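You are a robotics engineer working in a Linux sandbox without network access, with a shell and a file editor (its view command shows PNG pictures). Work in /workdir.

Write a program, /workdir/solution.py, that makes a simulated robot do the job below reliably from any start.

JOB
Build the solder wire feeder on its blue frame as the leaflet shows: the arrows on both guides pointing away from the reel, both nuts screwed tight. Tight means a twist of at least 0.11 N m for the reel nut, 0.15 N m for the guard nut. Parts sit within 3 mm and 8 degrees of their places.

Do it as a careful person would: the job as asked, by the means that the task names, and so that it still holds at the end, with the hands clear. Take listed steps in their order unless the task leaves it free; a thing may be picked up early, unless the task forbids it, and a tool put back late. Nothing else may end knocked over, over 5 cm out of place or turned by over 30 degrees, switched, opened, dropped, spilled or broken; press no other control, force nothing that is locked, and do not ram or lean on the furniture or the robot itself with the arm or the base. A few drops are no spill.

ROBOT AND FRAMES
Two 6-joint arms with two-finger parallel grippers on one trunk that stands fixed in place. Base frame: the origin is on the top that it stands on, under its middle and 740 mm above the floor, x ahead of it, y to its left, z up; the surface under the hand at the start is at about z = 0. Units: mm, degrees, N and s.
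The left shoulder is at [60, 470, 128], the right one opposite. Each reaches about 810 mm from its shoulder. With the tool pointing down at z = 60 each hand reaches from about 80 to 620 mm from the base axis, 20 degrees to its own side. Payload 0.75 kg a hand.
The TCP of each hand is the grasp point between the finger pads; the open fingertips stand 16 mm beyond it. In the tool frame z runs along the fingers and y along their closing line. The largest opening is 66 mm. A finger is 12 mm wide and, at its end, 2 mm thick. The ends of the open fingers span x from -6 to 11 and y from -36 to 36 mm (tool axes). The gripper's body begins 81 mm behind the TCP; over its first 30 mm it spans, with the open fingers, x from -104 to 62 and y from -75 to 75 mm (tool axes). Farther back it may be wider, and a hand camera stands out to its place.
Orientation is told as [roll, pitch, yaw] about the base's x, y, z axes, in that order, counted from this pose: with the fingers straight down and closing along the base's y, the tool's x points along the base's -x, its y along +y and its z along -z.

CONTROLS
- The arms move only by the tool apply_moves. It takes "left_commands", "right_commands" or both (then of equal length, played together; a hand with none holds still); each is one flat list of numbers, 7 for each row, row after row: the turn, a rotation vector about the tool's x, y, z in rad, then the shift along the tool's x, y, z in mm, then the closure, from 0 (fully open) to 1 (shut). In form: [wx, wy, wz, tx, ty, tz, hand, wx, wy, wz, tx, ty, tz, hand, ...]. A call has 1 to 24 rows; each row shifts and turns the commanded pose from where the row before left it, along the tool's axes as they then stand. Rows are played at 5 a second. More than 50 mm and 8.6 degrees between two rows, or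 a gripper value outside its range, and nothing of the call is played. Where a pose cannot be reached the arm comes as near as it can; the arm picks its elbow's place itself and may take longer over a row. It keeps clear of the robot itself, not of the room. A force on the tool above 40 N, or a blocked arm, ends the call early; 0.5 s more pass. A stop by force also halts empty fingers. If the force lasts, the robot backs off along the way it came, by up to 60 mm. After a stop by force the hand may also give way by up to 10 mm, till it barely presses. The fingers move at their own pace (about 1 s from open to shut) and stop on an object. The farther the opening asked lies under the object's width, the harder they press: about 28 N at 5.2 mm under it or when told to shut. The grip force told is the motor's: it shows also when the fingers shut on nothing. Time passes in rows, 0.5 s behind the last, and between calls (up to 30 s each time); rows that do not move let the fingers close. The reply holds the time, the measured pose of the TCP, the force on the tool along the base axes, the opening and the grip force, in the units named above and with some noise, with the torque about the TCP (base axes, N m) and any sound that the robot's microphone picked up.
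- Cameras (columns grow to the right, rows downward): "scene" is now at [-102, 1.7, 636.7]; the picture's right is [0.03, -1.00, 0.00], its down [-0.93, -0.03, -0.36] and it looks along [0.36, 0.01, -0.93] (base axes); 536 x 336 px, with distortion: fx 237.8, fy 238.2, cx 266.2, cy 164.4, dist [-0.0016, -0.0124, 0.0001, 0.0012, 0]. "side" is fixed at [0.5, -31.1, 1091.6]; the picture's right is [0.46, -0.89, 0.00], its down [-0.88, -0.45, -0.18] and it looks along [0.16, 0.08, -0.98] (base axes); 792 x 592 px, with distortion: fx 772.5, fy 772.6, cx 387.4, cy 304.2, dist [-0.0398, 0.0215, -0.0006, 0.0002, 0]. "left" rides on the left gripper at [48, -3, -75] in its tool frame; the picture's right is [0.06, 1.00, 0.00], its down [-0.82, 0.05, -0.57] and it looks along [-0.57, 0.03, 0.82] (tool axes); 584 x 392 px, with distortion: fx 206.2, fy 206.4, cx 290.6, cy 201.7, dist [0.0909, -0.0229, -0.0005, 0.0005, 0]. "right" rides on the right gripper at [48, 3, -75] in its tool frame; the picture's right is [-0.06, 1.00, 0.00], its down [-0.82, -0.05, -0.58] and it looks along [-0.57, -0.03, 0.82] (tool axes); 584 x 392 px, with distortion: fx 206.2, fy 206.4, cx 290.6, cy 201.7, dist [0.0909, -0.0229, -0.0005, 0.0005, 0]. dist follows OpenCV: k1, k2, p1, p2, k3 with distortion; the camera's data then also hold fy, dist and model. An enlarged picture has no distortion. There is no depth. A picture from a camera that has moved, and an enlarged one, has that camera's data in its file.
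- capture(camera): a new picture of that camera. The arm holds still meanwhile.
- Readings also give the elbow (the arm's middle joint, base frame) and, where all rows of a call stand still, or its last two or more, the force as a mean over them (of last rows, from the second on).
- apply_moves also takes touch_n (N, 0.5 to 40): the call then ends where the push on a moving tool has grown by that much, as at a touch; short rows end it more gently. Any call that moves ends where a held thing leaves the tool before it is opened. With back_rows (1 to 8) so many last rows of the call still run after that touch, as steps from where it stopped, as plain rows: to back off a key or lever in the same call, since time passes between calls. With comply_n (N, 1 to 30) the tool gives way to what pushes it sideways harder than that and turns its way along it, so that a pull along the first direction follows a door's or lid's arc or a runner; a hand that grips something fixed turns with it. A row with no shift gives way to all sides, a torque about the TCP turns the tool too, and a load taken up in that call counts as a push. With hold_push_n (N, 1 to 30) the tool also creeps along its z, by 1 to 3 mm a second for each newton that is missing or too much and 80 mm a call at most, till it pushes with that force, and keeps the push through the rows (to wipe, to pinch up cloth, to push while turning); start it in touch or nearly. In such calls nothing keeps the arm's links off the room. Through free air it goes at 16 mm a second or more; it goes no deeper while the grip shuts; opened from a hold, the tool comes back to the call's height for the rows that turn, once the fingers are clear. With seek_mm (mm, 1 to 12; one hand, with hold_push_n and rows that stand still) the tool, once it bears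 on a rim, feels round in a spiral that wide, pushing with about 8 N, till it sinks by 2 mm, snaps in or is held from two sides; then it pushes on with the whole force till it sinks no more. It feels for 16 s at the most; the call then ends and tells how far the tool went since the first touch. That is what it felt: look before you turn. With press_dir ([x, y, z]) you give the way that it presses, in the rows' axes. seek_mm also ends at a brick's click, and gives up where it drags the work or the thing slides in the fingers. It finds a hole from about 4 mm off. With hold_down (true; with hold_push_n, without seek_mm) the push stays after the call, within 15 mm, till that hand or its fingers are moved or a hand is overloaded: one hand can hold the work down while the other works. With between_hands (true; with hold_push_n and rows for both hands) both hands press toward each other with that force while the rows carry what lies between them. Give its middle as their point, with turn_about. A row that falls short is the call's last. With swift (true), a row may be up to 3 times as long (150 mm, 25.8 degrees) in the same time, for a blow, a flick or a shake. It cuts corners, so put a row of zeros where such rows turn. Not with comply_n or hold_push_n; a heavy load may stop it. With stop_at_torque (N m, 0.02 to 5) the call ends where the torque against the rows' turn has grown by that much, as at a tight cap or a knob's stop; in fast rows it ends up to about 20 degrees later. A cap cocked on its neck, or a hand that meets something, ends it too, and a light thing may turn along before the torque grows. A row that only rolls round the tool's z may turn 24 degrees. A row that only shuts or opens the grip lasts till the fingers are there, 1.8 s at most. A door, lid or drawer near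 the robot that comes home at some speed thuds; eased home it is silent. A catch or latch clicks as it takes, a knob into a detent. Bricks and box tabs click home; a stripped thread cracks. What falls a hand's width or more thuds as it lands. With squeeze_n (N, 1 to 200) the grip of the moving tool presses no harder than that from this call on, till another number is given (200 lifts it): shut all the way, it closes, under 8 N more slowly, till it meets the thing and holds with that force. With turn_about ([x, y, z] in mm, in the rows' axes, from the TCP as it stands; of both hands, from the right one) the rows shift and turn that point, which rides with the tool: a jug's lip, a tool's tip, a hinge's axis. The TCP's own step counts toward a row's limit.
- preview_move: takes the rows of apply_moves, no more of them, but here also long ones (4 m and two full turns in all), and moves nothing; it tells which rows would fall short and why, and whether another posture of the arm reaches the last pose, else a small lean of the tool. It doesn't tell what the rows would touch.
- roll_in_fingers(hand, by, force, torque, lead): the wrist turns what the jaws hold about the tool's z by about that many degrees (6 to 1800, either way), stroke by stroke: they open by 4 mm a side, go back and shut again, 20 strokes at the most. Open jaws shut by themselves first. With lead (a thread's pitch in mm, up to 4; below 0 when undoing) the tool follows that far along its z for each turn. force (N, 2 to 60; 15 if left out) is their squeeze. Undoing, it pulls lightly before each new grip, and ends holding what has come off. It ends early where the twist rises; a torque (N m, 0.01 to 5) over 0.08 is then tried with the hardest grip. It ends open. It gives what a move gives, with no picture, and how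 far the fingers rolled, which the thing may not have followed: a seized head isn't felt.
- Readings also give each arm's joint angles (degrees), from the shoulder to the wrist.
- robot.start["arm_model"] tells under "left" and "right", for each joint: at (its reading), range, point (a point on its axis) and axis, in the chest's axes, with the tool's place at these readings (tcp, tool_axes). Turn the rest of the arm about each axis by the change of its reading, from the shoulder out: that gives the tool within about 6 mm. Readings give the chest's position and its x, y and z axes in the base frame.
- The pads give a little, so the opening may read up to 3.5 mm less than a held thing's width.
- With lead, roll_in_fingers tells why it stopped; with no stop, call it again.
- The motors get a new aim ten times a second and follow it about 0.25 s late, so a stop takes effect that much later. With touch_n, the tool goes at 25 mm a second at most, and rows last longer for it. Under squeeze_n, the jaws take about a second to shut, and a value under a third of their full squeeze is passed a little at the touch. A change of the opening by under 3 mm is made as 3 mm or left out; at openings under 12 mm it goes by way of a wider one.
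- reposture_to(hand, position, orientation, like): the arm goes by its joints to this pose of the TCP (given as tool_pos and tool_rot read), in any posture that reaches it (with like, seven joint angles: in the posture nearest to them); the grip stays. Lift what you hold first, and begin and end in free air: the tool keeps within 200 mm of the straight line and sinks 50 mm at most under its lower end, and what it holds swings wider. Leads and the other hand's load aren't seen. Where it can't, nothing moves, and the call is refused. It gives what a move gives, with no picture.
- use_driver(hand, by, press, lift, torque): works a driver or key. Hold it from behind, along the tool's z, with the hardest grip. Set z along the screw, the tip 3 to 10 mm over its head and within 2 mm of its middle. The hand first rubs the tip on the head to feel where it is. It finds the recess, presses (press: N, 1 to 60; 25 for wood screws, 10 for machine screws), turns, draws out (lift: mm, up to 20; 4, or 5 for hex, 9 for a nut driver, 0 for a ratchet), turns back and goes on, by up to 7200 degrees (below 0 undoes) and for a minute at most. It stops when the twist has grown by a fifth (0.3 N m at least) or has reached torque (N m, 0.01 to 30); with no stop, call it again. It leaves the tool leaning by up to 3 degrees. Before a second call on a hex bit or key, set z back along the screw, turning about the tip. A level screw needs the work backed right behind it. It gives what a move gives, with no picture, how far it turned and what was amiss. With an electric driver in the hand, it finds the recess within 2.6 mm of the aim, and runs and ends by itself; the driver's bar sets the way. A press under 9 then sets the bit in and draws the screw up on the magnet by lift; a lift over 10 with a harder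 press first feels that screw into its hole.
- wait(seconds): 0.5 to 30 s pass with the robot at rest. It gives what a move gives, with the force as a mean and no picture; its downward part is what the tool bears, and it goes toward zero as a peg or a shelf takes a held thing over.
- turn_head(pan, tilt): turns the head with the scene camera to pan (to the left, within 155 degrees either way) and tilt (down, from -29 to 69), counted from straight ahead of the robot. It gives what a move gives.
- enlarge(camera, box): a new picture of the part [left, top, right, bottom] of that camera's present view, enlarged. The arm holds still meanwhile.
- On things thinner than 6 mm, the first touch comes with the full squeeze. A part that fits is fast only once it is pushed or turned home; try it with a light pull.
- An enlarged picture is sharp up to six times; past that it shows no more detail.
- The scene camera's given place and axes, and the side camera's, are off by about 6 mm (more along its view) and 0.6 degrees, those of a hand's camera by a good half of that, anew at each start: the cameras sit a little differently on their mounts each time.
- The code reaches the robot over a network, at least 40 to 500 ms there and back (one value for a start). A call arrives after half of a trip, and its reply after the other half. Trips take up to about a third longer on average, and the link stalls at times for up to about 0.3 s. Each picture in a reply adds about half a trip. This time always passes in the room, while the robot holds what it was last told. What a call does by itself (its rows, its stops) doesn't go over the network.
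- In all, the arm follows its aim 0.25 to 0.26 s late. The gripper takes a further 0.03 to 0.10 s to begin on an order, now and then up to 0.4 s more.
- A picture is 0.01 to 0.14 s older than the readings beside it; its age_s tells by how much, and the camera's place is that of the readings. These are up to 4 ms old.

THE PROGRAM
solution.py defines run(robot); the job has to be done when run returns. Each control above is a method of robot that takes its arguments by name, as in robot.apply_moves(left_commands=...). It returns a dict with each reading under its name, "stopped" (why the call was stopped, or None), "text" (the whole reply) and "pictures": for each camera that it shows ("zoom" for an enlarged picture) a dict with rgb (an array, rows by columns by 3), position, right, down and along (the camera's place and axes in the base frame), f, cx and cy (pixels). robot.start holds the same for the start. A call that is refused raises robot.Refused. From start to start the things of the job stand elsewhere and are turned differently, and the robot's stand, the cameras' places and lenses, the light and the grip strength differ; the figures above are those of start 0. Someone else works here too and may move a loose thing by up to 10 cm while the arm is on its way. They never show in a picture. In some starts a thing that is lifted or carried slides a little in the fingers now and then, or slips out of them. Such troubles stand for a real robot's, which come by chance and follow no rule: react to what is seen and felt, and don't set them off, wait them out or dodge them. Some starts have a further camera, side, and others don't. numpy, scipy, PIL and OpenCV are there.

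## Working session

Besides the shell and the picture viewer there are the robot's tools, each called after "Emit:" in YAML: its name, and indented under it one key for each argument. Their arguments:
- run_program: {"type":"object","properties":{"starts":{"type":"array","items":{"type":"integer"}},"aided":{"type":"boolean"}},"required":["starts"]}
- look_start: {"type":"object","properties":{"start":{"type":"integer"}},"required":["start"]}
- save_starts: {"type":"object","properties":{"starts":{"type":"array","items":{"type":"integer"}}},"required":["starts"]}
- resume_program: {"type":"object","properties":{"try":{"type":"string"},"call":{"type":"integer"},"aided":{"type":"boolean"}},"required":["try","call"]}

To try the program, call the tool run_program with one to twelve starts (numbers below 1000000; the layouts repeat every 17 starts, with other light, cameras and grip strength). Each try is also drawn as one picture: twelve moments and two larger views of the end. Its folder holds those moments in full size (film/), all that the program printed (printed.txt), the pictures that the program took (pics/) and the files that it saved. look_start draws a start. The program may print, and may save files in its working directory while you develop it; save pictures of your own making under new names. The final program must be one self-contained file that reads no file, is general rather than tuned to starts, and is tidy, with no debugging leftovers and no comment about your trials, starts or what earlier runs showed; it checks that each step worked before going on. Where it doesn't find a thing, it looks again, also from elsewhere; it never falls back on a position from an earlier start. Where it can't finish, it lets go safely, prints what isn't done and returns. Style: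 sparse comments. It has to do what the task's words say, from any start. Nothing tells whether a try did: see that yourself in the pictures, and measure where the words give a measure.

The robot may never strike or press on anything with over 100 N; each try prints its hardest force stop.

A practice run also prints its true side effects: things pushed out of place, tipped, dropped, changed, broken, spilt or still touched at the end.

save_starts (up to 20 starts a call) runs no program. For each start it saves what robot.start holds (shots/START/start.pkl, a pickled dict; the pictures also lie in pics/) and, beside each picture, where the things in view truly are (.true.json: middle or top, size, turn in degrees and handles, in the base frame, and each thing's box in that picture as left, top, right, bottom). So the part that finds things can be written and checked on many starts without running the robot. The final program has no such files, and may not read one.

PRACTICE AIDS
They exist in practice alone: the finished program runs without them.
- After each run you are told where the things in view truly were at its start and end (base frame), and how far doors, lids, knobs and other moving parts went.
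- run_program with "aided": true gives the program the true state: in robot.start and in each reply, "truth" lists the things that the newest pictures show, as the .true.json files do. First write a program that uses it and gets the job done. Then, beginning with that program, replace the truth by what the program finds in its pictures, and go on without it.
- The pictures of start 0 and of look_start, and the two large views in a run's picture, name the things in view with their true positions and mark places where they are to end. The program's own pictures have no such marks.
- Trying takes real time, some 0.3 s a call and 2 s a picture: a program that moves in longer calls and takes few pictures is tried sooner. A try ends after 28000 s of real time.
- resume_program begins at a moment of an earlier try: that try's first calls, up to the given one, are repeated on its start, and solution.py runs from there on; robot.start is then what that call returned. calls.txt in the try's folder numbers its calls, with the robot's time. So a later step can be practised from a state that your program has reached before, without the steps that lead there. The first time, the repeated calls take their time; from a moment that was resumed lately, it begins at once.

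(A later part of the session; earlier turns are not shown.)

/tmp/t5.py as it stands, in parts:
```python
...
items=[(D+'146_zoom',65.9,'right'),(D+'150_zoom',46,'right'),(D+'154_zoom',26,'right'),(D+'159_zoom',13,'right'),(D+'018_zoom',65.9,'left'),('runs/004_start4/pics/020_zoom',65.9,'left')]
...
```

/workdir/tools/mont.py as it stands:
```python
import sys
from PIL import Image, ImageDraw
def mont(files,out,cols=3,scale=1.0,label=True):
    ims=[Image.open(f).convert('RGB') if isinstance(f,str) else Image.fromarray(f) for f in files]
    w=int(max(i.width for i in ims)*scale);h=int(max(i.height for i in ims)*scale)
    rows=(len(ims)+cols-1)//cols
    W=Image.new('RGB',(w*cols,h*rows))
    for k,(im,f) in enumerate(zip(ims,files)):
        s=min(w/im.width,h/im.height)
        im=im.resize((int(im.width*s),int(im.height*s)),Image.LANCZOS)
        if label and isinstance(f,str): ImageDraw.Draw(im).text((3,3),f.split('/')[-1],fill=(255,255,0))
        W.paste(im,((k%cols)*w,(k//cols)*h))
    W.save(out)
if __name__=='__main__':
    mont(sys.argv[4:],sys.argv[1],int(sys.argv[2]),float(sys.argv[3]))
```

```bash
cd /workdir; cat tools/dev.py tools/pmodels.py; cat exp/base.py exp/kin.py exp/arm.py
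```

```text
import sys,json,pickle,glob,os,time
sys.path.insert(0,'/workdir/tools')
for _f in sorted(glob.glob('/workdir/src/*.py')):
    exec(compile(open(_f).read(),_f,'exec'))
from PIL import Image
from mont import mont
np.set_printoptions(precision=2,suppress=True,linewidth=170)
def loadpic(path):
    path=path.replace('.png','')
    d=json.load(open(path+'.json')); d['rgb']=np.array(Image.open(path+'.png').convert('RGB')); return d
def loadview(path):
    v=View(loadpic(path)); v.name=path; return v
def draw(view,items,scale=2,crop=None):
    im=cv2.resize(view.rgb.astype(np.uint8),None,fx=scale,fy=scale,interpolation=cv2.INTER_CUBIC)
    for it in items:
        shape,T=it[:2]; oth=it[2] if len(it)>2 else ()
        t=Trace(shape,T,view,oth,spacing=3.0)
        for (u,v),s in zip(t.uv,t.solid):
            cv2.circle(im,(int(((u+.5)*scale-.5)*16),int(((v+.5)*scale-.5)*16)),12,(0,255,0) if s>=0 else (255,0,255),-1,cv2.LINE_AA,4)
    if crop is not None: im=im[int(crop[1]*scale):int(crop[3]*scale),int(crop[0]*scale):int(crop[2]*scale)]
    return im
import importlib.util as _iu
class _PM: pass
pm={k:v for k,v in globals().items() if not k.startswith('__')}
exec(open('/workdir/tools/pmodels.py').read(),pm)
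def mount_of(hand):
    s=1 if hand=='left' else -1
    R=np.array([[.06*s,.998,0],[-.817,.049*s,-.575],[-.574,.035*s,.818]]).T
    return pose((48,-3*s,-75),Rotation.from_matrix(R).as_matrix())
def bundle(model,P,free,groups,sched=(2,1.2,.8,.6,.5,.5),psig=3.0,verbose=True):
    """groups: dicts views,T,others,(spread,axes,prior)"""
    P=dict(P);P0=dict(P);nf=len(free)
    pts=lambda P: np.vstack([v for grp in model(P) for v,_ in grp])
    for mm in sched:
        sh=Shape(*model(P)); V0=sh.points
        dV=np.array([(pts({**P,k:P[k]+.01})-V0)/.01 for k in free]) if nf else np.zeros((0,)+V0.shape)
        for g in groups:
            g['tr']=[t for t in (Trace(sh,g['T'],v,g.get('others',())) for v in g['views']) if len(t.uv)>3]
            for t in g['tr']:
                t.reach=float(np.clip(mm*np.median(t.px_per_mm),2,40)); t.search(t.reach*1.5)
                t.dl=dV[:,t.i]*(1-t.t[:,None])+dV[:,t.j]*t.t[:,None]
        for narrow in (.7,.5,.35):
            n=nf+6*len(groups);H=np.zeros((n,n));b=np.zeros(n)
            H[:nf,:nf]=np.eye(nf)/psig**2; b[:nf]=[(P0[k]-P[k])/psig**2 for k in free]
            for gi,g in enumerate(groups):
                ix=np.r_[np.arange(nf),nf+6*gi+np.arange(6)]
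                g.setdefault('prior',g['T'].copy()); A=g['prior']
                S=1/np.square(np.array(g.get('spread',[20,20,20,10,10,10.])))
                H[ix[nf:],ix[nf:]]+=S; b[ix[nf:]]-=S*twist(inv(A)@g['T'])
                for t in g['tr']:
                    gap,merit=t.match(g['T'],max(t.reach*narrow,.8))
                    Jp=t.jacobian(g['T'],g['T'])
                    J=np.c_[np.einsum('knc,nc->nk',t.dl,Jp[:,:3]),Jp]
                    w=.25*merit*t.weight/(.3**2+(.12*t.px_per_mm)**2)
                    H[np.ix_(ix,ix)]+=J.T@(J*w[:,None]); b[ix]+=J.T@(w*gap)
            d=np.linalg.solve(H,b)
            for k,x in zip(free,d): P[k]+=x
            for gi,g in enumerate(groups):
                g['T']=g['T']@untwist(d[nf+6*gi:nf+6*gi+6])
                for t in g['tr']: t.local=t.local+np.einsum('k,knc->nc',d[:nf],t.dl)
    sd=np.sqrt(np.diag(np.linalg.inv(H)))
    if verbose: print(' '.join(f'{k}={P[k]:.2f}({s:.2f})' for k,s in zip(free,sd)))
    return P
# parametric models for measuring
def pin(x,y,z0,z1,r,c,dc): return lathe(x,y,[(r,z0),(r,z1-dc),(r-c,z1)])
FP=dict(L=102,W=58,th=4,bev=0.6,sx=92.5,sy=48.7,sr=3.2,sr2=1.4,sz=0.5,
 gx=64.2,gy=-46.1,gr=7,gh=26,gt=40,gpr=3,gpc=1,gpd=1.6,
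 tx=34.2,ty=-46.1,tt=54,tr=3,tc=1,td=1.6,
 hx=34.2,hy=-12.2,hr=11.3,hh=7,ht=22.5,hexr=4.7,hexc=1.5,hexd=2.5,hph=30,
 ox=76.6,oy1=-8,oy2=10,ix=-8.2,iy1=-8,iy2=10,ph=8.5,pr=2.4,pc=1,pd=1.4,
 l2x=74.6,l2y=38,l2h=14,l2r=3,l2c=1,l2d=1.5,l1x=-4,l1y=38,l1h=16,l1r=4,l1c=1.2,l1d=2,
 rx=-66,ry=22.2,rr=4.8,rh=44,rt=60,rtr=4,rtc=1.2,rtd=1.8,gb=0.7)
def frame_model(P):
    globals().update(P)
    S=[(block(-L,L,-W,W,-th,0,bev),1)]
    S+=[(pin(gx,gy,0,gh,gr,gb,gb),1),(pin(gx,gy,gh,gt,gpr,gpc,gpd),1),(pin(tx,ty,0,gh,gr,gb,gb),1),(pin(tx,ty,gh,tt,tr,tc,td),1)]
    S+=[(pin(hx,hy,0,hh,hr,gb,gb),1),(lathe(hx,hy,[(hexr,hh),(hexr,ht-hexd),(hexr-hexc,ht)],6,hph),1)]
    M=[]
    for x,y in ((ox,oy1),(ox,oy2),(ix,iy1),(ix,iy2)):
        S.append((pin(x,y,0,ph,pr,pc,pd),1)); M.append((ring(x,y,ph,pr-pc),.5))
    S+=[(pin(l2x,l2y,0,l2h,l2r,l2c,l2d),1),(pin(l1x,l1y,0,l1h,l1r,l1c,l1d),1)]
    S+=[(pin(rx,ry,0,rh,rr,.8,1.2),1),(pin(rx,ry,rh,rt,rtr,rtc,rtd),1)]
    M+=[(ring(l2x,l2y,l2h,l2r-l2c),.5),(ring(l1x,l1y,l1h,l1r-l1c),.5),(ring(rx,ry,rt,rtr-rtc),.5),(ring(gx,gy,gt,gpr-gpc),.5),(ring(tx,ty,tt,tr-tc),.5),(ring(hx,hy,ht,hexr-hexc,6,hph),.5)]
    M+=[(ring(x,y,ph-pd,pr+.02),.5) for x,y in ((ox,oy1),(ox,oy2),(ix,iy1),(ix,iy2))]+[(ring(l2x,l2y,l2h-l2d,l2r+.02),.5),(ring(l1x,l1y,l1h-l1d,l1r+.02),.5),(ring(gx,gy,gt-gpd,gpr+.02),.5)]
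    for a in (-1,1):
        for b in (-1,1):
            M+=[(ring(a*sx,b*sy,sz0,sr),1),(ring(a*sx,b*sy,sz,sr2),.5)]
    return S,M
def finger_model(gap):
    S=[]
    for s in (-1,1):
        g=gap/2
        S.append((np.array([[x,s*y,z] for x,y,z in [(-6,g,16),(11,g,16),(-6,g+3,16),(11,g+3,16),(-16,g,-75),(22,g,-75),(-16,g+30,-75),(26,g+30,-75)]]),1))
    return Shape(S)

FP.update(L=102,W=58,th=5,bev=.8,sx=92,sy=48,sr=3.1,sr2=1.4,sz=.75,sz0=0.2,gx=64,gy=-45,gr=7,gh=30,gt=42,gpr=3,gpc=1,gpd=1.3,tx=34,ty=-45,tt=56,tr=3,tc=1,td=1.2,hx=34,hy=-11.4,hr=11,hh=10,ht=25.5,hexr=4.62,hexc=1.57,hexd=2.5,hph=0,ox=76,oy1=-7,oy2=10,ix=-8,iy1=-7,iy2=11,ph=11,pr=2.5,pc=1,pd=1.3,l2x=74,l2y=38,l2h=15.7,l2r=3,l2c=1,l2d=1.4,l1x=-4,l1y=38,l1h=19,l1r=4,l1c=1.2,l1d=1.6,rx=-66,ry=22,rr=5,rh=45.6,rt=59.3,rtr=4,rtc=1,rtd=1,gb=.7)

PM={}
def reg(name,off,fixed,**P):
    def deco(fn):
        def model(Q):
            globals().update(Q); return fn()
        PM[name]=dict(model=model,P=P,off=off,fixed=fixed)
    return deco
def puck(R,z0,z1,b): return lathe(0,0,[(R-b,z0),(R,z0+b),(R,z1-b),(R-b,z1)],32)
@reg('cork brake disc',(0,0),['R','h'],R=21,h=11,b=.5,t=1.5,t0=1.5,r=5.3,d=.9,c=.9)
def _(): return [(puck(R,0,h,b),.7)],[(ring(0,0,h-t,R,32),1),(ring(0,0,t0,R,32),1),(ring(0,0,h,r+c),.3)],[(ring(0,0,h-d,r),1)]
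@reg('wire reel',(0,0),['R'],R=27,h=36,t=3,b=.5,rc=24,r=5.3,c=1.2,d=1.2)
def _(): return [(puck(R,h-t,h,b),1),(puck(R,0,t,b),1),(lathe(0,0,[(rc,t),(rc,h-t)],32),1)],[(ring(0,0,h,r+c),.5)],[(ring(0,0,h-d,r),1)]
@reg('pinch roller',(0,0),['R'],R=13,h=16,b=1,rb=7.5,r=3.5,c=1.2,d=1.2)
def _(): return [(puck(R,0,h,b),1)],[(ring(0,0,h,rb),1),(ring(0,0,h,r+c),.5),(ring(0,0,h-b,R,32),.3)],[(ring(0,0,h-d,r),1)]
@reg('drive roller',(0,0),['h'],R=12.8,h=16,b=.3,r=4.9,c=1.4,d=1.4,g=8.5,g0=7.5)
def _(): return [(puck(R,0,h,b),1)],[(ring(0,0,h,r+c,6),1),(ring(0,0,h,R-b,32),.3),(ring(0,0,g,R,32),.3),(ring(0,0,g0,R,32),.3)],[(ring(0,0,h-d,r,6),1)]
@reg('reel nut',(0,0),['h','R'],R=16.7,h=20,b=.1,z0=6,rc=10,r=4.4,d=.5)
def _(): return [(puck(R,z0,h,b),1),(lathe(0,0,[(rc,0),(rc,z0)]),1)],[(ring(0,0,h,R-b,32),.5)],[(ring(0,0,h-d,r),1)]
@reg('guard nut',(0,0),['h','R'],R=12.7,h=19,b=.1,z0=6,rc=7.5,r=3.4,d=.5)
def _(): return [(puck(R,z0,h,b),1),(lathe(0,0,[(rc,0),(rc,z0)]),1)],[(ring(0,0,h,R-b,32),.5)],[(ring(0,0,h-d,r),1)]
@reg('pinch lever',(0,-7.5),['L'],L=52,W=8,h=12,b=.8,cut=2,h1=-42,h2=36,r1=4.3,r2=3.3,c=1,d=1,bx0=-14,bx1=6,by=-31.4,bh=10,px=-4,py=-23.4,pt=26,pr=3,sx=17,sy=17,sz=6,sr=3.2,pc=1.1,pd=1.6)
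def _(): return [(block(-L,L,-W,W,0,h,b,cut),1),(block(bx0,bx1,by,-W+1,0,bh,b,cut),1),(pin(px,py,bh,pt,pr,pc,pd),1),(apply(turn(z=90),rod(W,sy,-sx,sz,sr,sr)),.3)],[(ring(px,py,pt,pr-pc),.5),(rect(-L,L,-W,W,h-b,cut),.5)],[(ring(h1,0,h-d,r1),2),(ring(h2,0,h-d,r2),2)]
def guide():
    return (block(-T,T,-W,W,0,h,b,cut),1),[(np.array([[a0,-aw,h+az],[a1,0,h+az],[a0,aw,h+az]]),2),(rect(-T,T,-W,W,h-b,cut),.5),(rect(-T+b,T-b,-W+b,W-b,h,cut/2),.2)]
@reg('inlet guide',(4,0),['W','az'],T=8,W=15,h=28,b=.8,cut=3,a0=-4,a1=5,aw=5,az=0.02,ty=0,tz=18,t1=18,tr0=1.8,tr1=1.1,e1=-10,er=4.8)
def _(): B,M=guide(); return [B,(rod(T,t1,ty,tz,tr0,tr1),.3),(rod(e1,-T,ty,tz,er,er),.5)],M
@reg('outlet guide',(3,0),['W','az'],T=8,W=15,h=28,b=.8,cut=3,a0=-4,a1=5,aw=5,az=0.02,ty=0,tz=18,t1=-17.5,tr0=1.8,tr1=1.1,n1=14,nr=4.7,n2=24,n2r=2.5)
def _(): B,M=guide(); return [B,(rod(t1,-T,ty,tz,tr1,tr0),.3),(rod(T,n1,ty,tz,nr,nr),.5),(rod(n1,n2,ty,tz,n2r,n2r),.5)],M
@reg('roller guard',(0,33.5),['L'],L=38,W=9,h=14,b=.8,cut=2,h1=-4,h2=26,hy=0,r=3.3,c=1,d=1,x0=-38,x1=38,y1=76,ph=3,p0=0)
def _(): return [(block(-L,L,-W,W,0,h,b,cut),1),(block(x0,x1,W,y1,p0,ph),1)],[(ring(h1,hy,h,r+c),.5),(ring(h2,hy,h,r+c),.5),(rect(-L,L,-W,W,h-b,cut),.5)],[(ring(h1,hy,h-d,r),2),(ring(h2,hy,h-d,r),2)]
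GP=dict(xa=-6,xb=8,zt=16,g0=0,tk=2,xa2=-11,xb2=12,k=1,w=16,xb3=12,xa3=-11,zo=16)
def fingers(P,gap):
    globals().update(P); g=gap/2+g0
    pts=[(xa,g,zt),(xb,g,zt),(xa,g+tk,zo),(xb,g+tk,zo),(xa2,g+k,-20),(xb2,g+k,-20),(xa3,g+w,-20),(xb3,g+w,-20)]
    return [(np.array(pts)*[1,s,1],1) for s in (-1,1)],[]
import numpy as np, json, pickle, time
from scipy.spatial.transform import Rotation as Rot
R0=np.diag([-1.,1,-1])
def rpy2R(r): return Rot.from_euler('xyz',r,degrees=True).as_matrix()@R0
def pose(rep,h): return np.array(rep[h+'_tool_pos'],float), rpy2R(rep[h+'_tool_rot'])
def rows_to(p0,Ra,p1,Rb,g,step=30.,astep=7.):
    rv=Rot.from_matrix(Ra.T@Rb).as_rotvec()
    n=max(1,int(np.ceil(max(np.linalg.norm(p1-p0)/step,np.degrees(np.linalg.norm(rv))/astep))))
    out=[];R=Ra
    for i in range(n):
        out.append(list(rv/n)+list(R.T@(p1-p0)/n)+[g])
        R=R@Rot.from_rotvec(rv/n).as_matrix()
    return out
class B:
    def __init__(s,robot): s.r=robot; s.last=robot.start; s.log=[]
    def rec(s,tag,rep):
        d={k:v for k,v in rep.items() if k!='pictures'}
        d['pictures']={c:{a:b for a,b in p.items() if a!='rgb'} for c,p in rep.get('pictures',{}).items()}
        s.log.append((tag,d))
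        if 'left_tool_pos' in rep: s.last=rep
        return rep
    def play(s,h,rows,**kw):
        for i in range(0,len(rows),24):
            rep=s.rec('move',s.r.apply_moves(**{h+'_commands':[float(x) for r in rows[i:i+24] for x in r]},**kw))
            if rep['stopped']: print('STOP',rep['stopped']);break
        return rep
    def go(s,h,p,R,g=0,**kw):
        p0,Ra=pose(s.last,h)
        return s.play(h,rows_to(p0,Ra,np.array(p,float),R,g),**kw)
    def show(s,h,tag=''):
        r=s.last; print(tag,r['time_s'],r[h+'_tool_pos'],r[h+'_tool_rot'],r[h+'_contact_force'],r[h+'_torque'],r[h+'_finger_gap'],r[h+'_finger_force'],r[h+'_joint angles'],list(r.get('pictures',{})))
    def save(s): pickle.dump(s.log,open('log.pkl','wb'))
class Kin:
    def __init__(s,start,h):
        m=start['arm_model'][h]; k=[0,1,3,4,5,6]
        C=np.array(start['chest axes'],float).T; c=np.array(start['chest position'],float)
        s.at=np.radians(np.array(m['at'])[k]); s.lim=np.radians(np.array(m['range'])[k])
        s.pt=np.array(m['point'])[k]+[0,0,128.]; s.ax=np.array(m['axis'])[k]; s.ax/=np.linalg.norm(s.ax,axis=1)[:,None]
        s.p=np.array(m['tcp'])+[0,0,128.]; s.R=Rot.from_matrix(np.array(m['tool_axes']).T).as_matrix()
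    def fk(s,q,jac=False):
        R=np.eye(3);t=np.zeros(3);A=[];P=[]
        Rs=Rot.from_rotvec(s.ax*(q-s.at)[:,None]).as_matrix()
        for i in range(6):
            A.append(R@s.ax[i]);P.append(R@s.pt[i]+t)
            t=t+R@(s.pt[i]-Rs[i]@s.pt[i]);R=R@Rs[i]
        p=R@s.p+t
        if not jac: return p,R@s.R
        A=np.array(A);P=np.array(P)
        return p,R@s.R,np.vstack([np.cross(A,p-P).T,A.T])
    def ik(s,p,R,q):
        q=q.copy()
        for i in range(40):
            a,B_,J=s.fk(q,True)
            e=np.r_[p-a,200*Rot.from_matrix(R@B_.T).as_rotvec()]
            if np.abs(e).max()<1e-3: break
            J[3:]*=200
            d=np.linalg.solve(J.T@J+4*np.eye(6),J.T@e)
            q+=d*min(1,0.4/np.abs(d).max())
        return q
def joints(rep,h): return np.radians(np.array(rep[h+'_joint angles'])[[0,1,3,4,5,6]])
def Rz(a): return Rot.from_euler('z',a,degrees=True).as_matrix()
def Ry(a): return Rot.from_euler('y',a,degrees=True).as_matrix()
def proj(p,X):
    d=np.array(X,float)-p['position']; z=d@p['along']
    return np.array([p['cx']+p['f']*(d@p['right'])/z, p['cy']+p['f']*(d@p['down'])/z])
class Arm:
    def __init__(s,b,h):
        s.b=b;s.h=h;s.k=Kin(b.r.start,h);s.p,s.R=pose(b.r.start,h);s.g=0;s.q=joints(b.r.start,h)
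    def to(s,p,R,g=None,step=30,astep=7,**kw):
        if g is not None: s.g=g
        p=np.array(p,float)
        rep=s.b.play(s.h,rows_to(s.p,s.R,p,R,s.g,step,astep),**kw); s.p,s.R=p,R
        s.q=s.k.ik(p,R,joints(rep,s.h)); s.b.log[-1][1]['cmd']=(s.h,p,R,s.q)
        return rep
    def path(s,poses,**kw):
        rows=[]
        for p,R in poses:
            rows+=rows_to(s.p,s.R,np.array(p,float),R,s.g,48,8.4); s.p,s.R=np.array(p,float),R
        rep=s.b.play(s.h,rows,**kw)
        s.q=s.k.ik(s.p,s.R,joints(rep,s.h)); s.b.log[-1][1]['cmd']=(s.h,s.p,s.R,s.q)
        return rep
    def cap(s,tag='cap'): return s.b.rec(tag,s.b.r.capture(camera=s.h))['pictures'][s.h]
    def zoom(s,uv,m,tag='zoom'):
        w,h=584/m/2,392/m/2
        u=min(max(uv[0],w),584-w);v=min(max(uv[1],h),392-h)
        return s.b.rec(tag,s.b.r.enlarge(camera=s.h,box=[int(u-w),int(v-h),int(u+w),int(v+h)]))['pictures']['zoom']
```

```bash
cd /workdir; cat solution.py | tail -50; cat /tmp/t4.py; ls runs/006_start0 runs/006_start0/pics | head -150; ls /tmp/*.py
```

```text
    d=np.array(X,float)-p['position']; z=d@p['along']
    return np.array([p['cx']+p['f']*(d@p['right'])/z, p['cy']+p['f']*(d@p['down'])/z])
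class Arm:
    def __init__(s,b,h):
        s.b=b;s.h=h;s.k=Kin(b.r.start,h);s.p,s.R=pose(b.r.start,h);s.g=0;s.q=joints(b.r.start,h)
    def to(s,p,R,g=None,step=30,astep=7,**kw):
        if g is not None: s.g=g
        p=np.array(p,float)
        rep=s.b.play(s.h,rows_to(s.p,s.R,p,R,s.g,step,astep),**kw); s.p,s.R=p,R
        s.q=s.k.ik(p,R,joints(rep,s.h)); s.b.log[-1][1]['cmd']=(s.h,p,R,s.q)
        return rep
    def path(s,poses,**kw):
        rows=[]
        for p,R in poses:
            rows+=rows_to(s.p,s.R,np.array(p,float),R,s.g,48,8.4); s.p,s.R=np.array(p,float),R
        rep=s.b.play(s.h,rows,**kw)
        s.q=s.k.ik(s.p,s.R,joints(rep,s.h)); s.b.log[-1][1]['cmd']=(s.h,s.p,s.R,s.q)
        return rep
    def cap(s,tag='cap'): return s.b.rec(tag,s.b.r.capture(camera=s.h))['pictures'][s.h]
    def zoom(s,uv,m,tag='zoom'):
        w,h=584/m/2,392/m/2
        u=min(max(uv[0],w),584-w);v=min(max(uv[1],h),392-h)
        return s.b.rec(tag,s.b.r.enlarge(camera=s.h,box=[int(u-w),int(v-h),int(u+w),int(v+h)]))['pictures']['zoom']
def Rx(a): return Rot.from_euler('x',a,degrees=True).as_matrix()
def run(robot):
    b=B(robot); L=Arm(b,'left'); Rr=Arm(b,'right')
    tr={t['name']:t for t in robot.start['truth']}
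    F=np.array(tr['feeder frame']['centre'])
    L.to([300,350,250],R0);Rr.to([300,-350,250],R0)
    for A,s in ((L,1),(Rr,-1)):
        c=np.array([F[0]+10,F[1]+15*s,150])
        for yaw,pit,rol in ((0,0,0),(60*s,0,0),(0,0,0),(-90*s,0,0),(-170*s,0,0),(-90*s,25,0),(-90*s,0,20),(-90*s,0,-20),(0,-15,0)):
            A.to(c,Rz(yaw)@R0@Ry(-pit)@Rx(rol),step=45,astep=8.4); A.cap('cal')
        best=max(((min(np.hypot(t['centre'][0]-x,t['centre'][1]-y)-max(t['size'][:2])/2 for t in tr.values() if t['name']!='leaflet')-.15*np.hypot(x-F[0],y-F[1]),x,y) for x in range(130,300,10) for y in range(100*s,330*s,10*s)))
        p=np.array([best[1],best[2],120.]); print(best)
        A.to(p,Rz(-90*s)@R0)
        for g in (0,.35,.7):
            A.to(A.p,A.R,g); A.to(A.p,A.R,g); A.cap('fw'); A.zoom((290,200),2.5,'fing')
        A.to(p-[0,0,85],A.R)
        for z in (26,22,19,16,13,10,7,4,0,-4):
            A.to([p[0],p[1],z],A.R); r=b.last; print(z,r[A.h+'_tool_pos'],r[A.h+'_contact_force'])
        A.cap('touch')
        A.to(p+[0,0,30],A.R,0); A.to([300,350*s,250],R0)
    if 'side' in robot.start['pictures']:
        for spin in (0,90):
            Rr.to([250,-100,230],Rx(90)@R0@Rz(spin),.5)
            c=robot.start['pictures']['side']; u,v=proj(c,[250,-200,230])
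            b.rec('grip',robot.enlarge(camera='side',box=[int(u-170),int(v-127),int(u+170),int(v+127)]))
    L.to([100,330,230],Rz(-100)@R0@Ry(-40)); L.cap('mast')
    b.save()
exec(open('/workdir/tools/dev.py').read())
from scipy.optimize import least_squares
Rot=Rotation
exec(open('exp/kin.py').read())
P,Ts=pickle.load(open('/tmp/fp3.pkl','rb'))
st=pickle.load(open('shots/4/start.pkl','rb'))
def tp(r,h): return pose(r[h+'_tool_pos'])@turn(*r[h+'_tool_rot'])@DOWN
def cp(c): return pose(c['position'],Rotation.from_matrix(np.array([c['right'],c['down'],c['along']]).T).as_matrix())
names=['004_left','011_left','019_left','026_left','034_left','041_left','049_left','056_left','126_right','134_right','141_right']
parts=pickle.load(open('exp/parts1.pkl','rb'))
tr={t['name']:t for t in json.load(open('shots/4/pics/000_scene.true.json'))['things']}
F=shift(223,63,31.7)@turn(z=-88)
res={}
for h in ('left','right'):
    k=Kin(st,h); M=inv(tp(st,h))@cp(st['pictures'][h]); print(h,'given mount',twist(inv(mount_of(h))@M))
    obs=[]
    def add(v,T,W,sig):
        tool=v.pose@inv(M); q=k.ik(tool[:3,3],tool[:3,:3],np.radians([50,10,80,0,90,50+ (1 if h=='left' else -1)*yaw_of(tool@DOWN)]))
        obs.append((q,inv(v.pose)@T,W,np.array(sig)))
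    for n,T in zip(names,Ts):
        if h in n: add(loadview('runs/004_start4/pics/'+n),T,None,[.3,.3,.3,.1,.1,.1])
    for n,(Pp,L) in parts.items():
        t=tr[n];o=pm['PM'][n]['off'];W=shift(*t['centre'][:2],0)@turn(z=t['yaw'])@shift(-o[0],-o[1],0)
        for fn,T in L:
            if (int(os.path.basename(fn)[:3])<73)==(h=='left') and (n!='drive roller'): add(loadview(fn),T,W,[1,1,1.5,.7,.7,1 if ('guide' in n or 'lever' in n or n=='roller guard') else 1e3])
    def resid(x,sag,show=False):
        r=[];Mm=untwist(x[6:12])@M;Fw=F@untwist([x[12],x[13],x[14],0,0,x[15]])
        for q,C,W,sig in obs:
            p,R,J=k.fk(q,True)
            pw=p-100*R[:,2]; lever=lambda i,pt:0
            # gravity torque proxies
            s2=np.cos(0)*J[2,1]/400; s3=J[2,2]/300; s5=J[2,4]/200
            dq=np.radians(x[:6]+sag*np.array([0,x[16]*s2,x[17]*s3,0,x[18]*s5,0]))
            p,R=k.fk(q+dq)
            e=twist(inv(Fw if W is None else W)@pose(p,R)@Mm@C)
            if show and W is None: print('   ',e)
            r.append(e/sig)
        return np.r_[np.concatenate(r),x[:6]/3,x[6:9]/4,x[9:12]/.4,x[12:16]/.4,x[16:]/2]
    for sag in (0,1):
        s=least_squares(resid,np.zeros(19),args=(sag,),loss='soft_l1');x=s.x
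        print(h,sag,'cost',s.cost.round(1),'dq',x[:6],'mount',x[6:12],'F',x[12:16],'sag',x[16:]); 
    resid(x,1,True)
    res[h]=untwist(x[6:12])@M
pickle.dump(res,open('exp/mount4.pkl','wb'))
runs/006_start0:
calls.txt
film
film.png
log.pkl
pics
printed.txt
solution.py

runs/006_start0/pics:
000_left.json
000_left.png
000_right.json
000_right.png
000_scene.json
000_scene.png
000_side.json
000_side.png
005_left.json
005_left.png
007_left.json
007_left.png
009_left.json
009_left.png
012_left.json
012_left.png
015_left.json
015_left.png
017_left.json
017_left.png
019_left.json
019_left.png
022_left.json
022_left.png
024_left.json
024_left.png
029_left.json
029_left.png
030_zoom.json
030_zoom.png
033_left.json
033_left.png
034_zoom.json
034_zoom.png
038_left.json
038_left.png
039_zoom.json
039_zoom.png
053_left.json
053_left.png
058_right.json
058_right.png
060_right.json
060_right.png
063_right.json
063_right.png
066_right.json
066_right.png
068_right.json
068_right.png
071_right.json
071_right.png
073_right.json
073_right.png
075_right.json
075_right.png
078_right.json
078_right.png
083_right.json
083_right.png
084_zoom.json
084_zoom.png
087_right.json
087_right.png
088_zoom.json
088_zoom.png
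092_right.json
092_right.png
093_zoom.json
093_zoom.png
107_right.json
107_right.png
112_zoom.json
112_zoom.png
115_zoom.json
115_zoom.png
117_left.json
117_left.png
/tmp/t.py
/tmp/t2.py
/tmp/t3.py
/tmp/t4.py
/tmp/t5.py
```

View /workdir/start0/pics/000_scene.png

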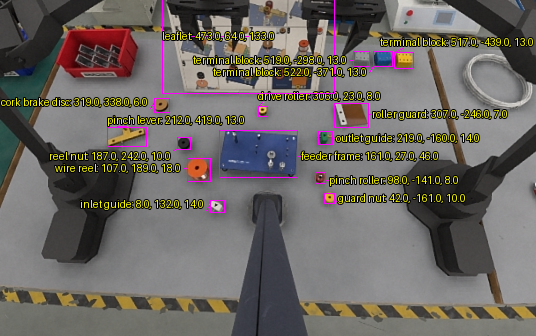

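```bash
cd /workdir; cat /tmp/t5.py; cat runs/006_start0/printed.txt | head -60; python3 -c "
import pickle
P,Ts=pickle.load(open('/tmp/fp3.pkl','rb'));print({k:round(float(v),2) for k,v in P.items()})
parts=pickle.load(open('exp/parts1.pkl','rb'))
for n,(Pp,L) in parts.items(): print(n,{k:round(float(v),2) for k,v in Pp.items()})
st=pickle.load(open('shots/0/start.pkl','rb'));print(st.keys());print(st['arm_model']['left'])
"; python3 tools/mont.py /tmp/m.png 3 0.9 runs/006_start0/pics/{029_left,033_left,038_left,030_zoom,034_zoom,039_zoom}.png
```

```text
exec(open('/workdir/tools/dev.py').read())
M=pickle.load(open('exp/mount4.pkl','rb'))
D='runs/005_start4/pics/'
items=[(D+'146_zoom',65.9,'right'),(D+'150_zoom',46,'right'),(D+'154_zoom',26,'right'),(D+'159_zoom',13,'right'),(D+'018_zoom',65.9,'left'),('runs/004_start4/pics/020_zoom',65.9,'left')]
P=pm['GP']
ims=[]
for fn,gap,h in items:
    v=loadview(fn); T=v.pose@inv(M[h])
    ims.append(draw(v,[(Shape(*pm['fingers'](P,gap)),T)],1))
mont(ims,'/tmp/a.png',3)
# triangulate picked corners
def tri(picks):
    A=[];b=[]
    for (fn,gap,h),s,uv in picks:
        v=loadview(fn);T=v.pose@inv(M[h]); d=v.rays([uv])[0]@T[:3,:3]; d/=norm(d); o=M[h][:3,3]-[0,s*gap/2,0]
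        d=d*[1,s,1];o=o*[1,s,1]
        Q=np.eye(3)-np.outer(d,d);A.append(Q);b.append(Q@o)
    A=np.vstack(A);b=np.concatenate(b);x=np.linalg.lstsq(A,b,rcond=None)[0];return x,np.abs(A@x-b).max()
I=items
print('top inner',tri([(I[0],-1,(129,94)),(I[0],1,(499,69)),(I[1],-1,(184,90)),(I[1],1,(441,73)),(I[2],-1,(240,87)),(I[2],1,(385,77)),(I[3],-1,(276,85)),(I[3],1,(348,79))]))
print('bottom inner',tri([(I[0],-1,(143,141)),(I[0],1,(491,121)),(I[1],-1,(195,138)),(I[1],1,(437,124)),(I[2],-1,(247,135)),(I[2],1,(383,127))]))
print('hole apex',tri([(I[0],-1,(95,175)),(I[0],1,(537,150)),(I[1],-1,(157,171)),(I[1],1,(472,153)),(I[2],-1,(219,168)),(I[2],1,(408,157))]))
(np.float64(68.10621681761074), 290, 180)
26 [291.3, 177.5, 32.2] [-0.2, -0.8, 2.8]
22 [291.4, 177.4, 27.5] [0.4, -0.6, 2.0]
19 [291.5, 177.5, 24.0] [0.7, -1.4, 0.9]
16 [292.1, 176.8, 20.9] [0.2, -1.3, 2.4]
13 [292.3, 176.5, 18.1] [-0.5, -0.1, 2.0]
10 [292.4, 176.3, 16.1] [0.3, -0.6, 5.4]
7 [292.6, 176.3, 16.1] [-0.7, 1.3, 10.7]
4 [292.8, 176.3, 16.0] [-2.4, 3.4, 18.3]
0 [292.9, 176.3, 16.0] [-4.5, 5.4, 23.8]
-4 [293.0, 176.3, 15.8] [-6.4, 9.5, 34.5]
STOP stopped in row 1 (left hand): the force on the tool passed its limit at 48 N (the readings are from after the stop); the commanded pose is now the measured one
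(np.float64(97.08899649944473), 130, -320)
26 [133.5, -317.9, 28.5] [0.8, 0.4, 1.9]
22 [134.2, -316.4, 23.9] [1.8, 0.5, 2.6]
19 [134.5, -316.1, 21.7] [-0.3, -0.2, 1.8]
16 [134.4, -315.9, 18.9] [1.2, 1.2, 1.3]
13 [134.2, -315.8, 15.9] [0.7, 1.2, 2.2]
10 [134.2, -316.2, 14.3] [0.9, -4.2, 15.3]
STOP stopped in row 1 (right hand): the force on the tool passed its limit at 40 N (the readings are from after the stop); the commanded pose is now the measured one
7 [134.2, -316.1, 14.2] [0.5, -1.1, 3.7]
4 [134.5, -316.1, 14.2] [-3.9, -9.1, 25.3]
STOP stopped in row 1 (right hand): the force on the tool passed its limit at 45 N (the readings are from after the stop); the commanded pose is now the measured one
0 [134.2, -316.1, 14.2] [-1.2, -0.3, 4.8]
-4 [134.5, -316.1, 14.2] [-5.2, -9.2, 27.4]
STOP stopped in row 2 (right hand): the force on the tool passed its limit at 44 N (the readings are from after the stop); the commanded pose is now the measured one
STOP stopped in row 13 (right hand): the force on the tool passed its limit at 46 N (the readings are from after the stop); the commanded pose is now the measured one
{'L': 102.09, 'W': 57.99, 'th': 5.14, 'bev': 1.56, 'sx': 92.13, 'sy': 48.06, 'sr': 3.08, 'sr2': 1.4, 'sz': 1.1, 'gx': 63.99, 'gy': -45.06, 'gr': 7.01, 'gh': 30.03, 'gt': 43.08, 'gpr': 2.97, 'gpc': 1.17, 'gpd': 1.65, 'tx': 33.95, 'ty': -45.03, 'tt': 56.06, 'tr': 2.97, 'tc': 0.97, 'td': 0.94, 'hx': 33.95, 'hy': -11.39, 'hr': 11.0, 'hh': 10.04, 'ht': 25.55, 'hexr': 4.63, 'hexc': 1.58, 'hexd': 2.51, 'hph': -0.29, 'ox': 76.01, 'oy1': -7.02, 'oy2': 10.01, 'ix': -8.11, 'iy1': -6.96, 'iy2': 11.06, 'ph': 11.05, 'pr': 2.45, 'pc': 0.92, 'pd': 1.39, 'l2x': 74.0, 'l2y': 38.06, 'l2h': 16.03, 'l2r': 2.98, 'l2c': 1.18, 'l2d': 1.66, 'l1x': -4.09, 'l1y': 38.09, 'l1h': 19.08, 'l1r':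 3.95, 'l1c': 1.14, 'l1d': 1.72, 'rx': -66.13, 'ry': 22.07, 'rr': 4.99, 'rh': 45.7, 'rt': 59.37, 'rtr': 3.96, 'rtc': 0.96, 'rtd': 0.97, 'gb': 0.67, 'sz0': 0.72}
cork brake disc {'R': 21.0, 'h': 11.0, 'b': 1.35, 't': 1.27, 't0': 1.35, 'r': 5.3, 'd': 1.67, 'c': 0.18}
wire reel {'R': 27.0, 'h': 36.21, 't': 3.54, 'b': 0.65, 'rc': 23.71, 'r': 5.33, 'c': 1.27, 'd': 1.35}
pinch roller {'R': 13.0, 'h': 16.11, 'b': 1.07, 'rb': 7.46, 'r': 3.74, 'c': 1.03, 'd': 1.07}
drive roller {'R': 12.92, 'h': 16.0, 'b': 0.21, 'r': 4.94, 'c': 1.4, 'd': 1.22, 'g': 8.36, 'g0': 7.03}
reel nut {'R': 16.7, 'h': 20.0, 'b': 0.0, 'z0': 5.98, 'rc': 10.18, 'r': 4.45, 'd': 0.38}
guard nut {'R': 12.7, 'h': 19.0, 'b': 0.14, 'z0': 6.99, 'rc': 7.12, 'r': 3.35, 'd': 0.49}
pinch lever {'L': 52.0, 'W': 8.8, 'h': 11.27, 'b': 1.21, 'cut': 2.21, 'h1': -42.04, 'h2': 36.12, 'r1': 4.22, 'r2': 3.48, 'c': 1.0, 'd': 1.28, 'bx0': -13.99, 'bx1': 6.29, 'by': -31.53, 'bh': 10.49, 'px': -3.54, 'py': -22.85, 'pt': 26.04, 'pr': 3.37, 'sx': 16.88, 'sy': 17.11, 'sz': 6.12, 'sr': 2.36, 'pc': 1.05, 'pd': 1.99}
inlet guide {'T': 8.02, 'W': 15.0, 'h': 27.86, 'b': 0.8, 'cut': 2.49, 'a0': -3.97, 'a1': 4.86, 'aw': 4.91, 'az': 0.02, 'ty': -0.22, 'tz': 17.86, 't1': 17.88, 'tr0': 1.81, 'tr1': 0.88, 'e1': -10.2, 'er': 4.77}
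outlet guide {'T': 7.99, 'W': 15.0, 'h': 28.18, 'b': 0.81, 'cut': 2.62, 'a0': -3.98, 'a1': 4.95, 'aw': 4.96, 'az': 0.02, 'ty': 0.02, 'tz': 18.15, 't1': -17.49, 'tr0': 1.14, 'tr1': 0.67, 'n1': 13.94, 'nr': 5.0, 'n2': 24.0, 'n2r': 2.52}
roller guard {'L': 38.0, 'W': 9.06, 'h': 14.47, 'b': 0.86, 'cut': 2.16, 'h1': -4.14, 'h2': 26.11, 'hy': 0.03, 'r': 3.36, 'c': 0.86, 'd': 1.11, 'x0': -38.45, 'x1': 38.14, 'y1': 76.35, 'ph': 2.44, 'p0': 0.66}
dict_keys(['stopped', 'text', 'time_s', 'left_tool_pos', 'left_tool_rot', 'left_contact_force', 'left_torque', 'left_finger_gap', 'left_finger_force', 'left_joint angles', 'left_elbow', 'right_tool_pos', 'right_tool_rot', 'right_contact_force', 'right_torque', 'right_finger_gap', 'right_finger_force', 'right_joint angles', 'right_elbow', 'chest position', 'chest axes', 'head pan, tilt', 'pictures', 'arm_model'])
{'at': [52.14, 18.05, 0.0, 65.5, -0.01, 97.85, 51.84], 'range': [[-175.0, 175.0], [-104.0, 70.0], [0.0, 0.0], [2.0, 178.0], [-175.0, 175.0], [-105.0, 126.0], [-175.0, 175.0]], 'point': [[60.0, 470.0, -48.0], [60.0, 470.0, 0.0], [60.0, 470.0, 0.0], [151.8, 351.9, 266.8], [273.8, 195.0, 289.3], [334.7, 116.6, 300.5], [333.2, 118.6, 195.8]], 'axis': [[0.0, 0.0, -1.0], [0.7895, 0.6137, 0.0], [0.0, 0.0, 0.0], [0.7895, 0.6137, 0.0], [-0.6098, 0.7845, -0.1124], [0.7895, 0.6137, 0.0001], [0.0149, -0.0194, 0.9997]], 'slides': [False, False, False, False, False, False, False], 'tcp': [331.8, 120.4, 100.9], 'tool_axes': [[-0.9999, 0.0044, 0.0142], [0.0046, 0.9998, 0.0193], [-0.0141, 0.0194, -0.9997]]}
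```

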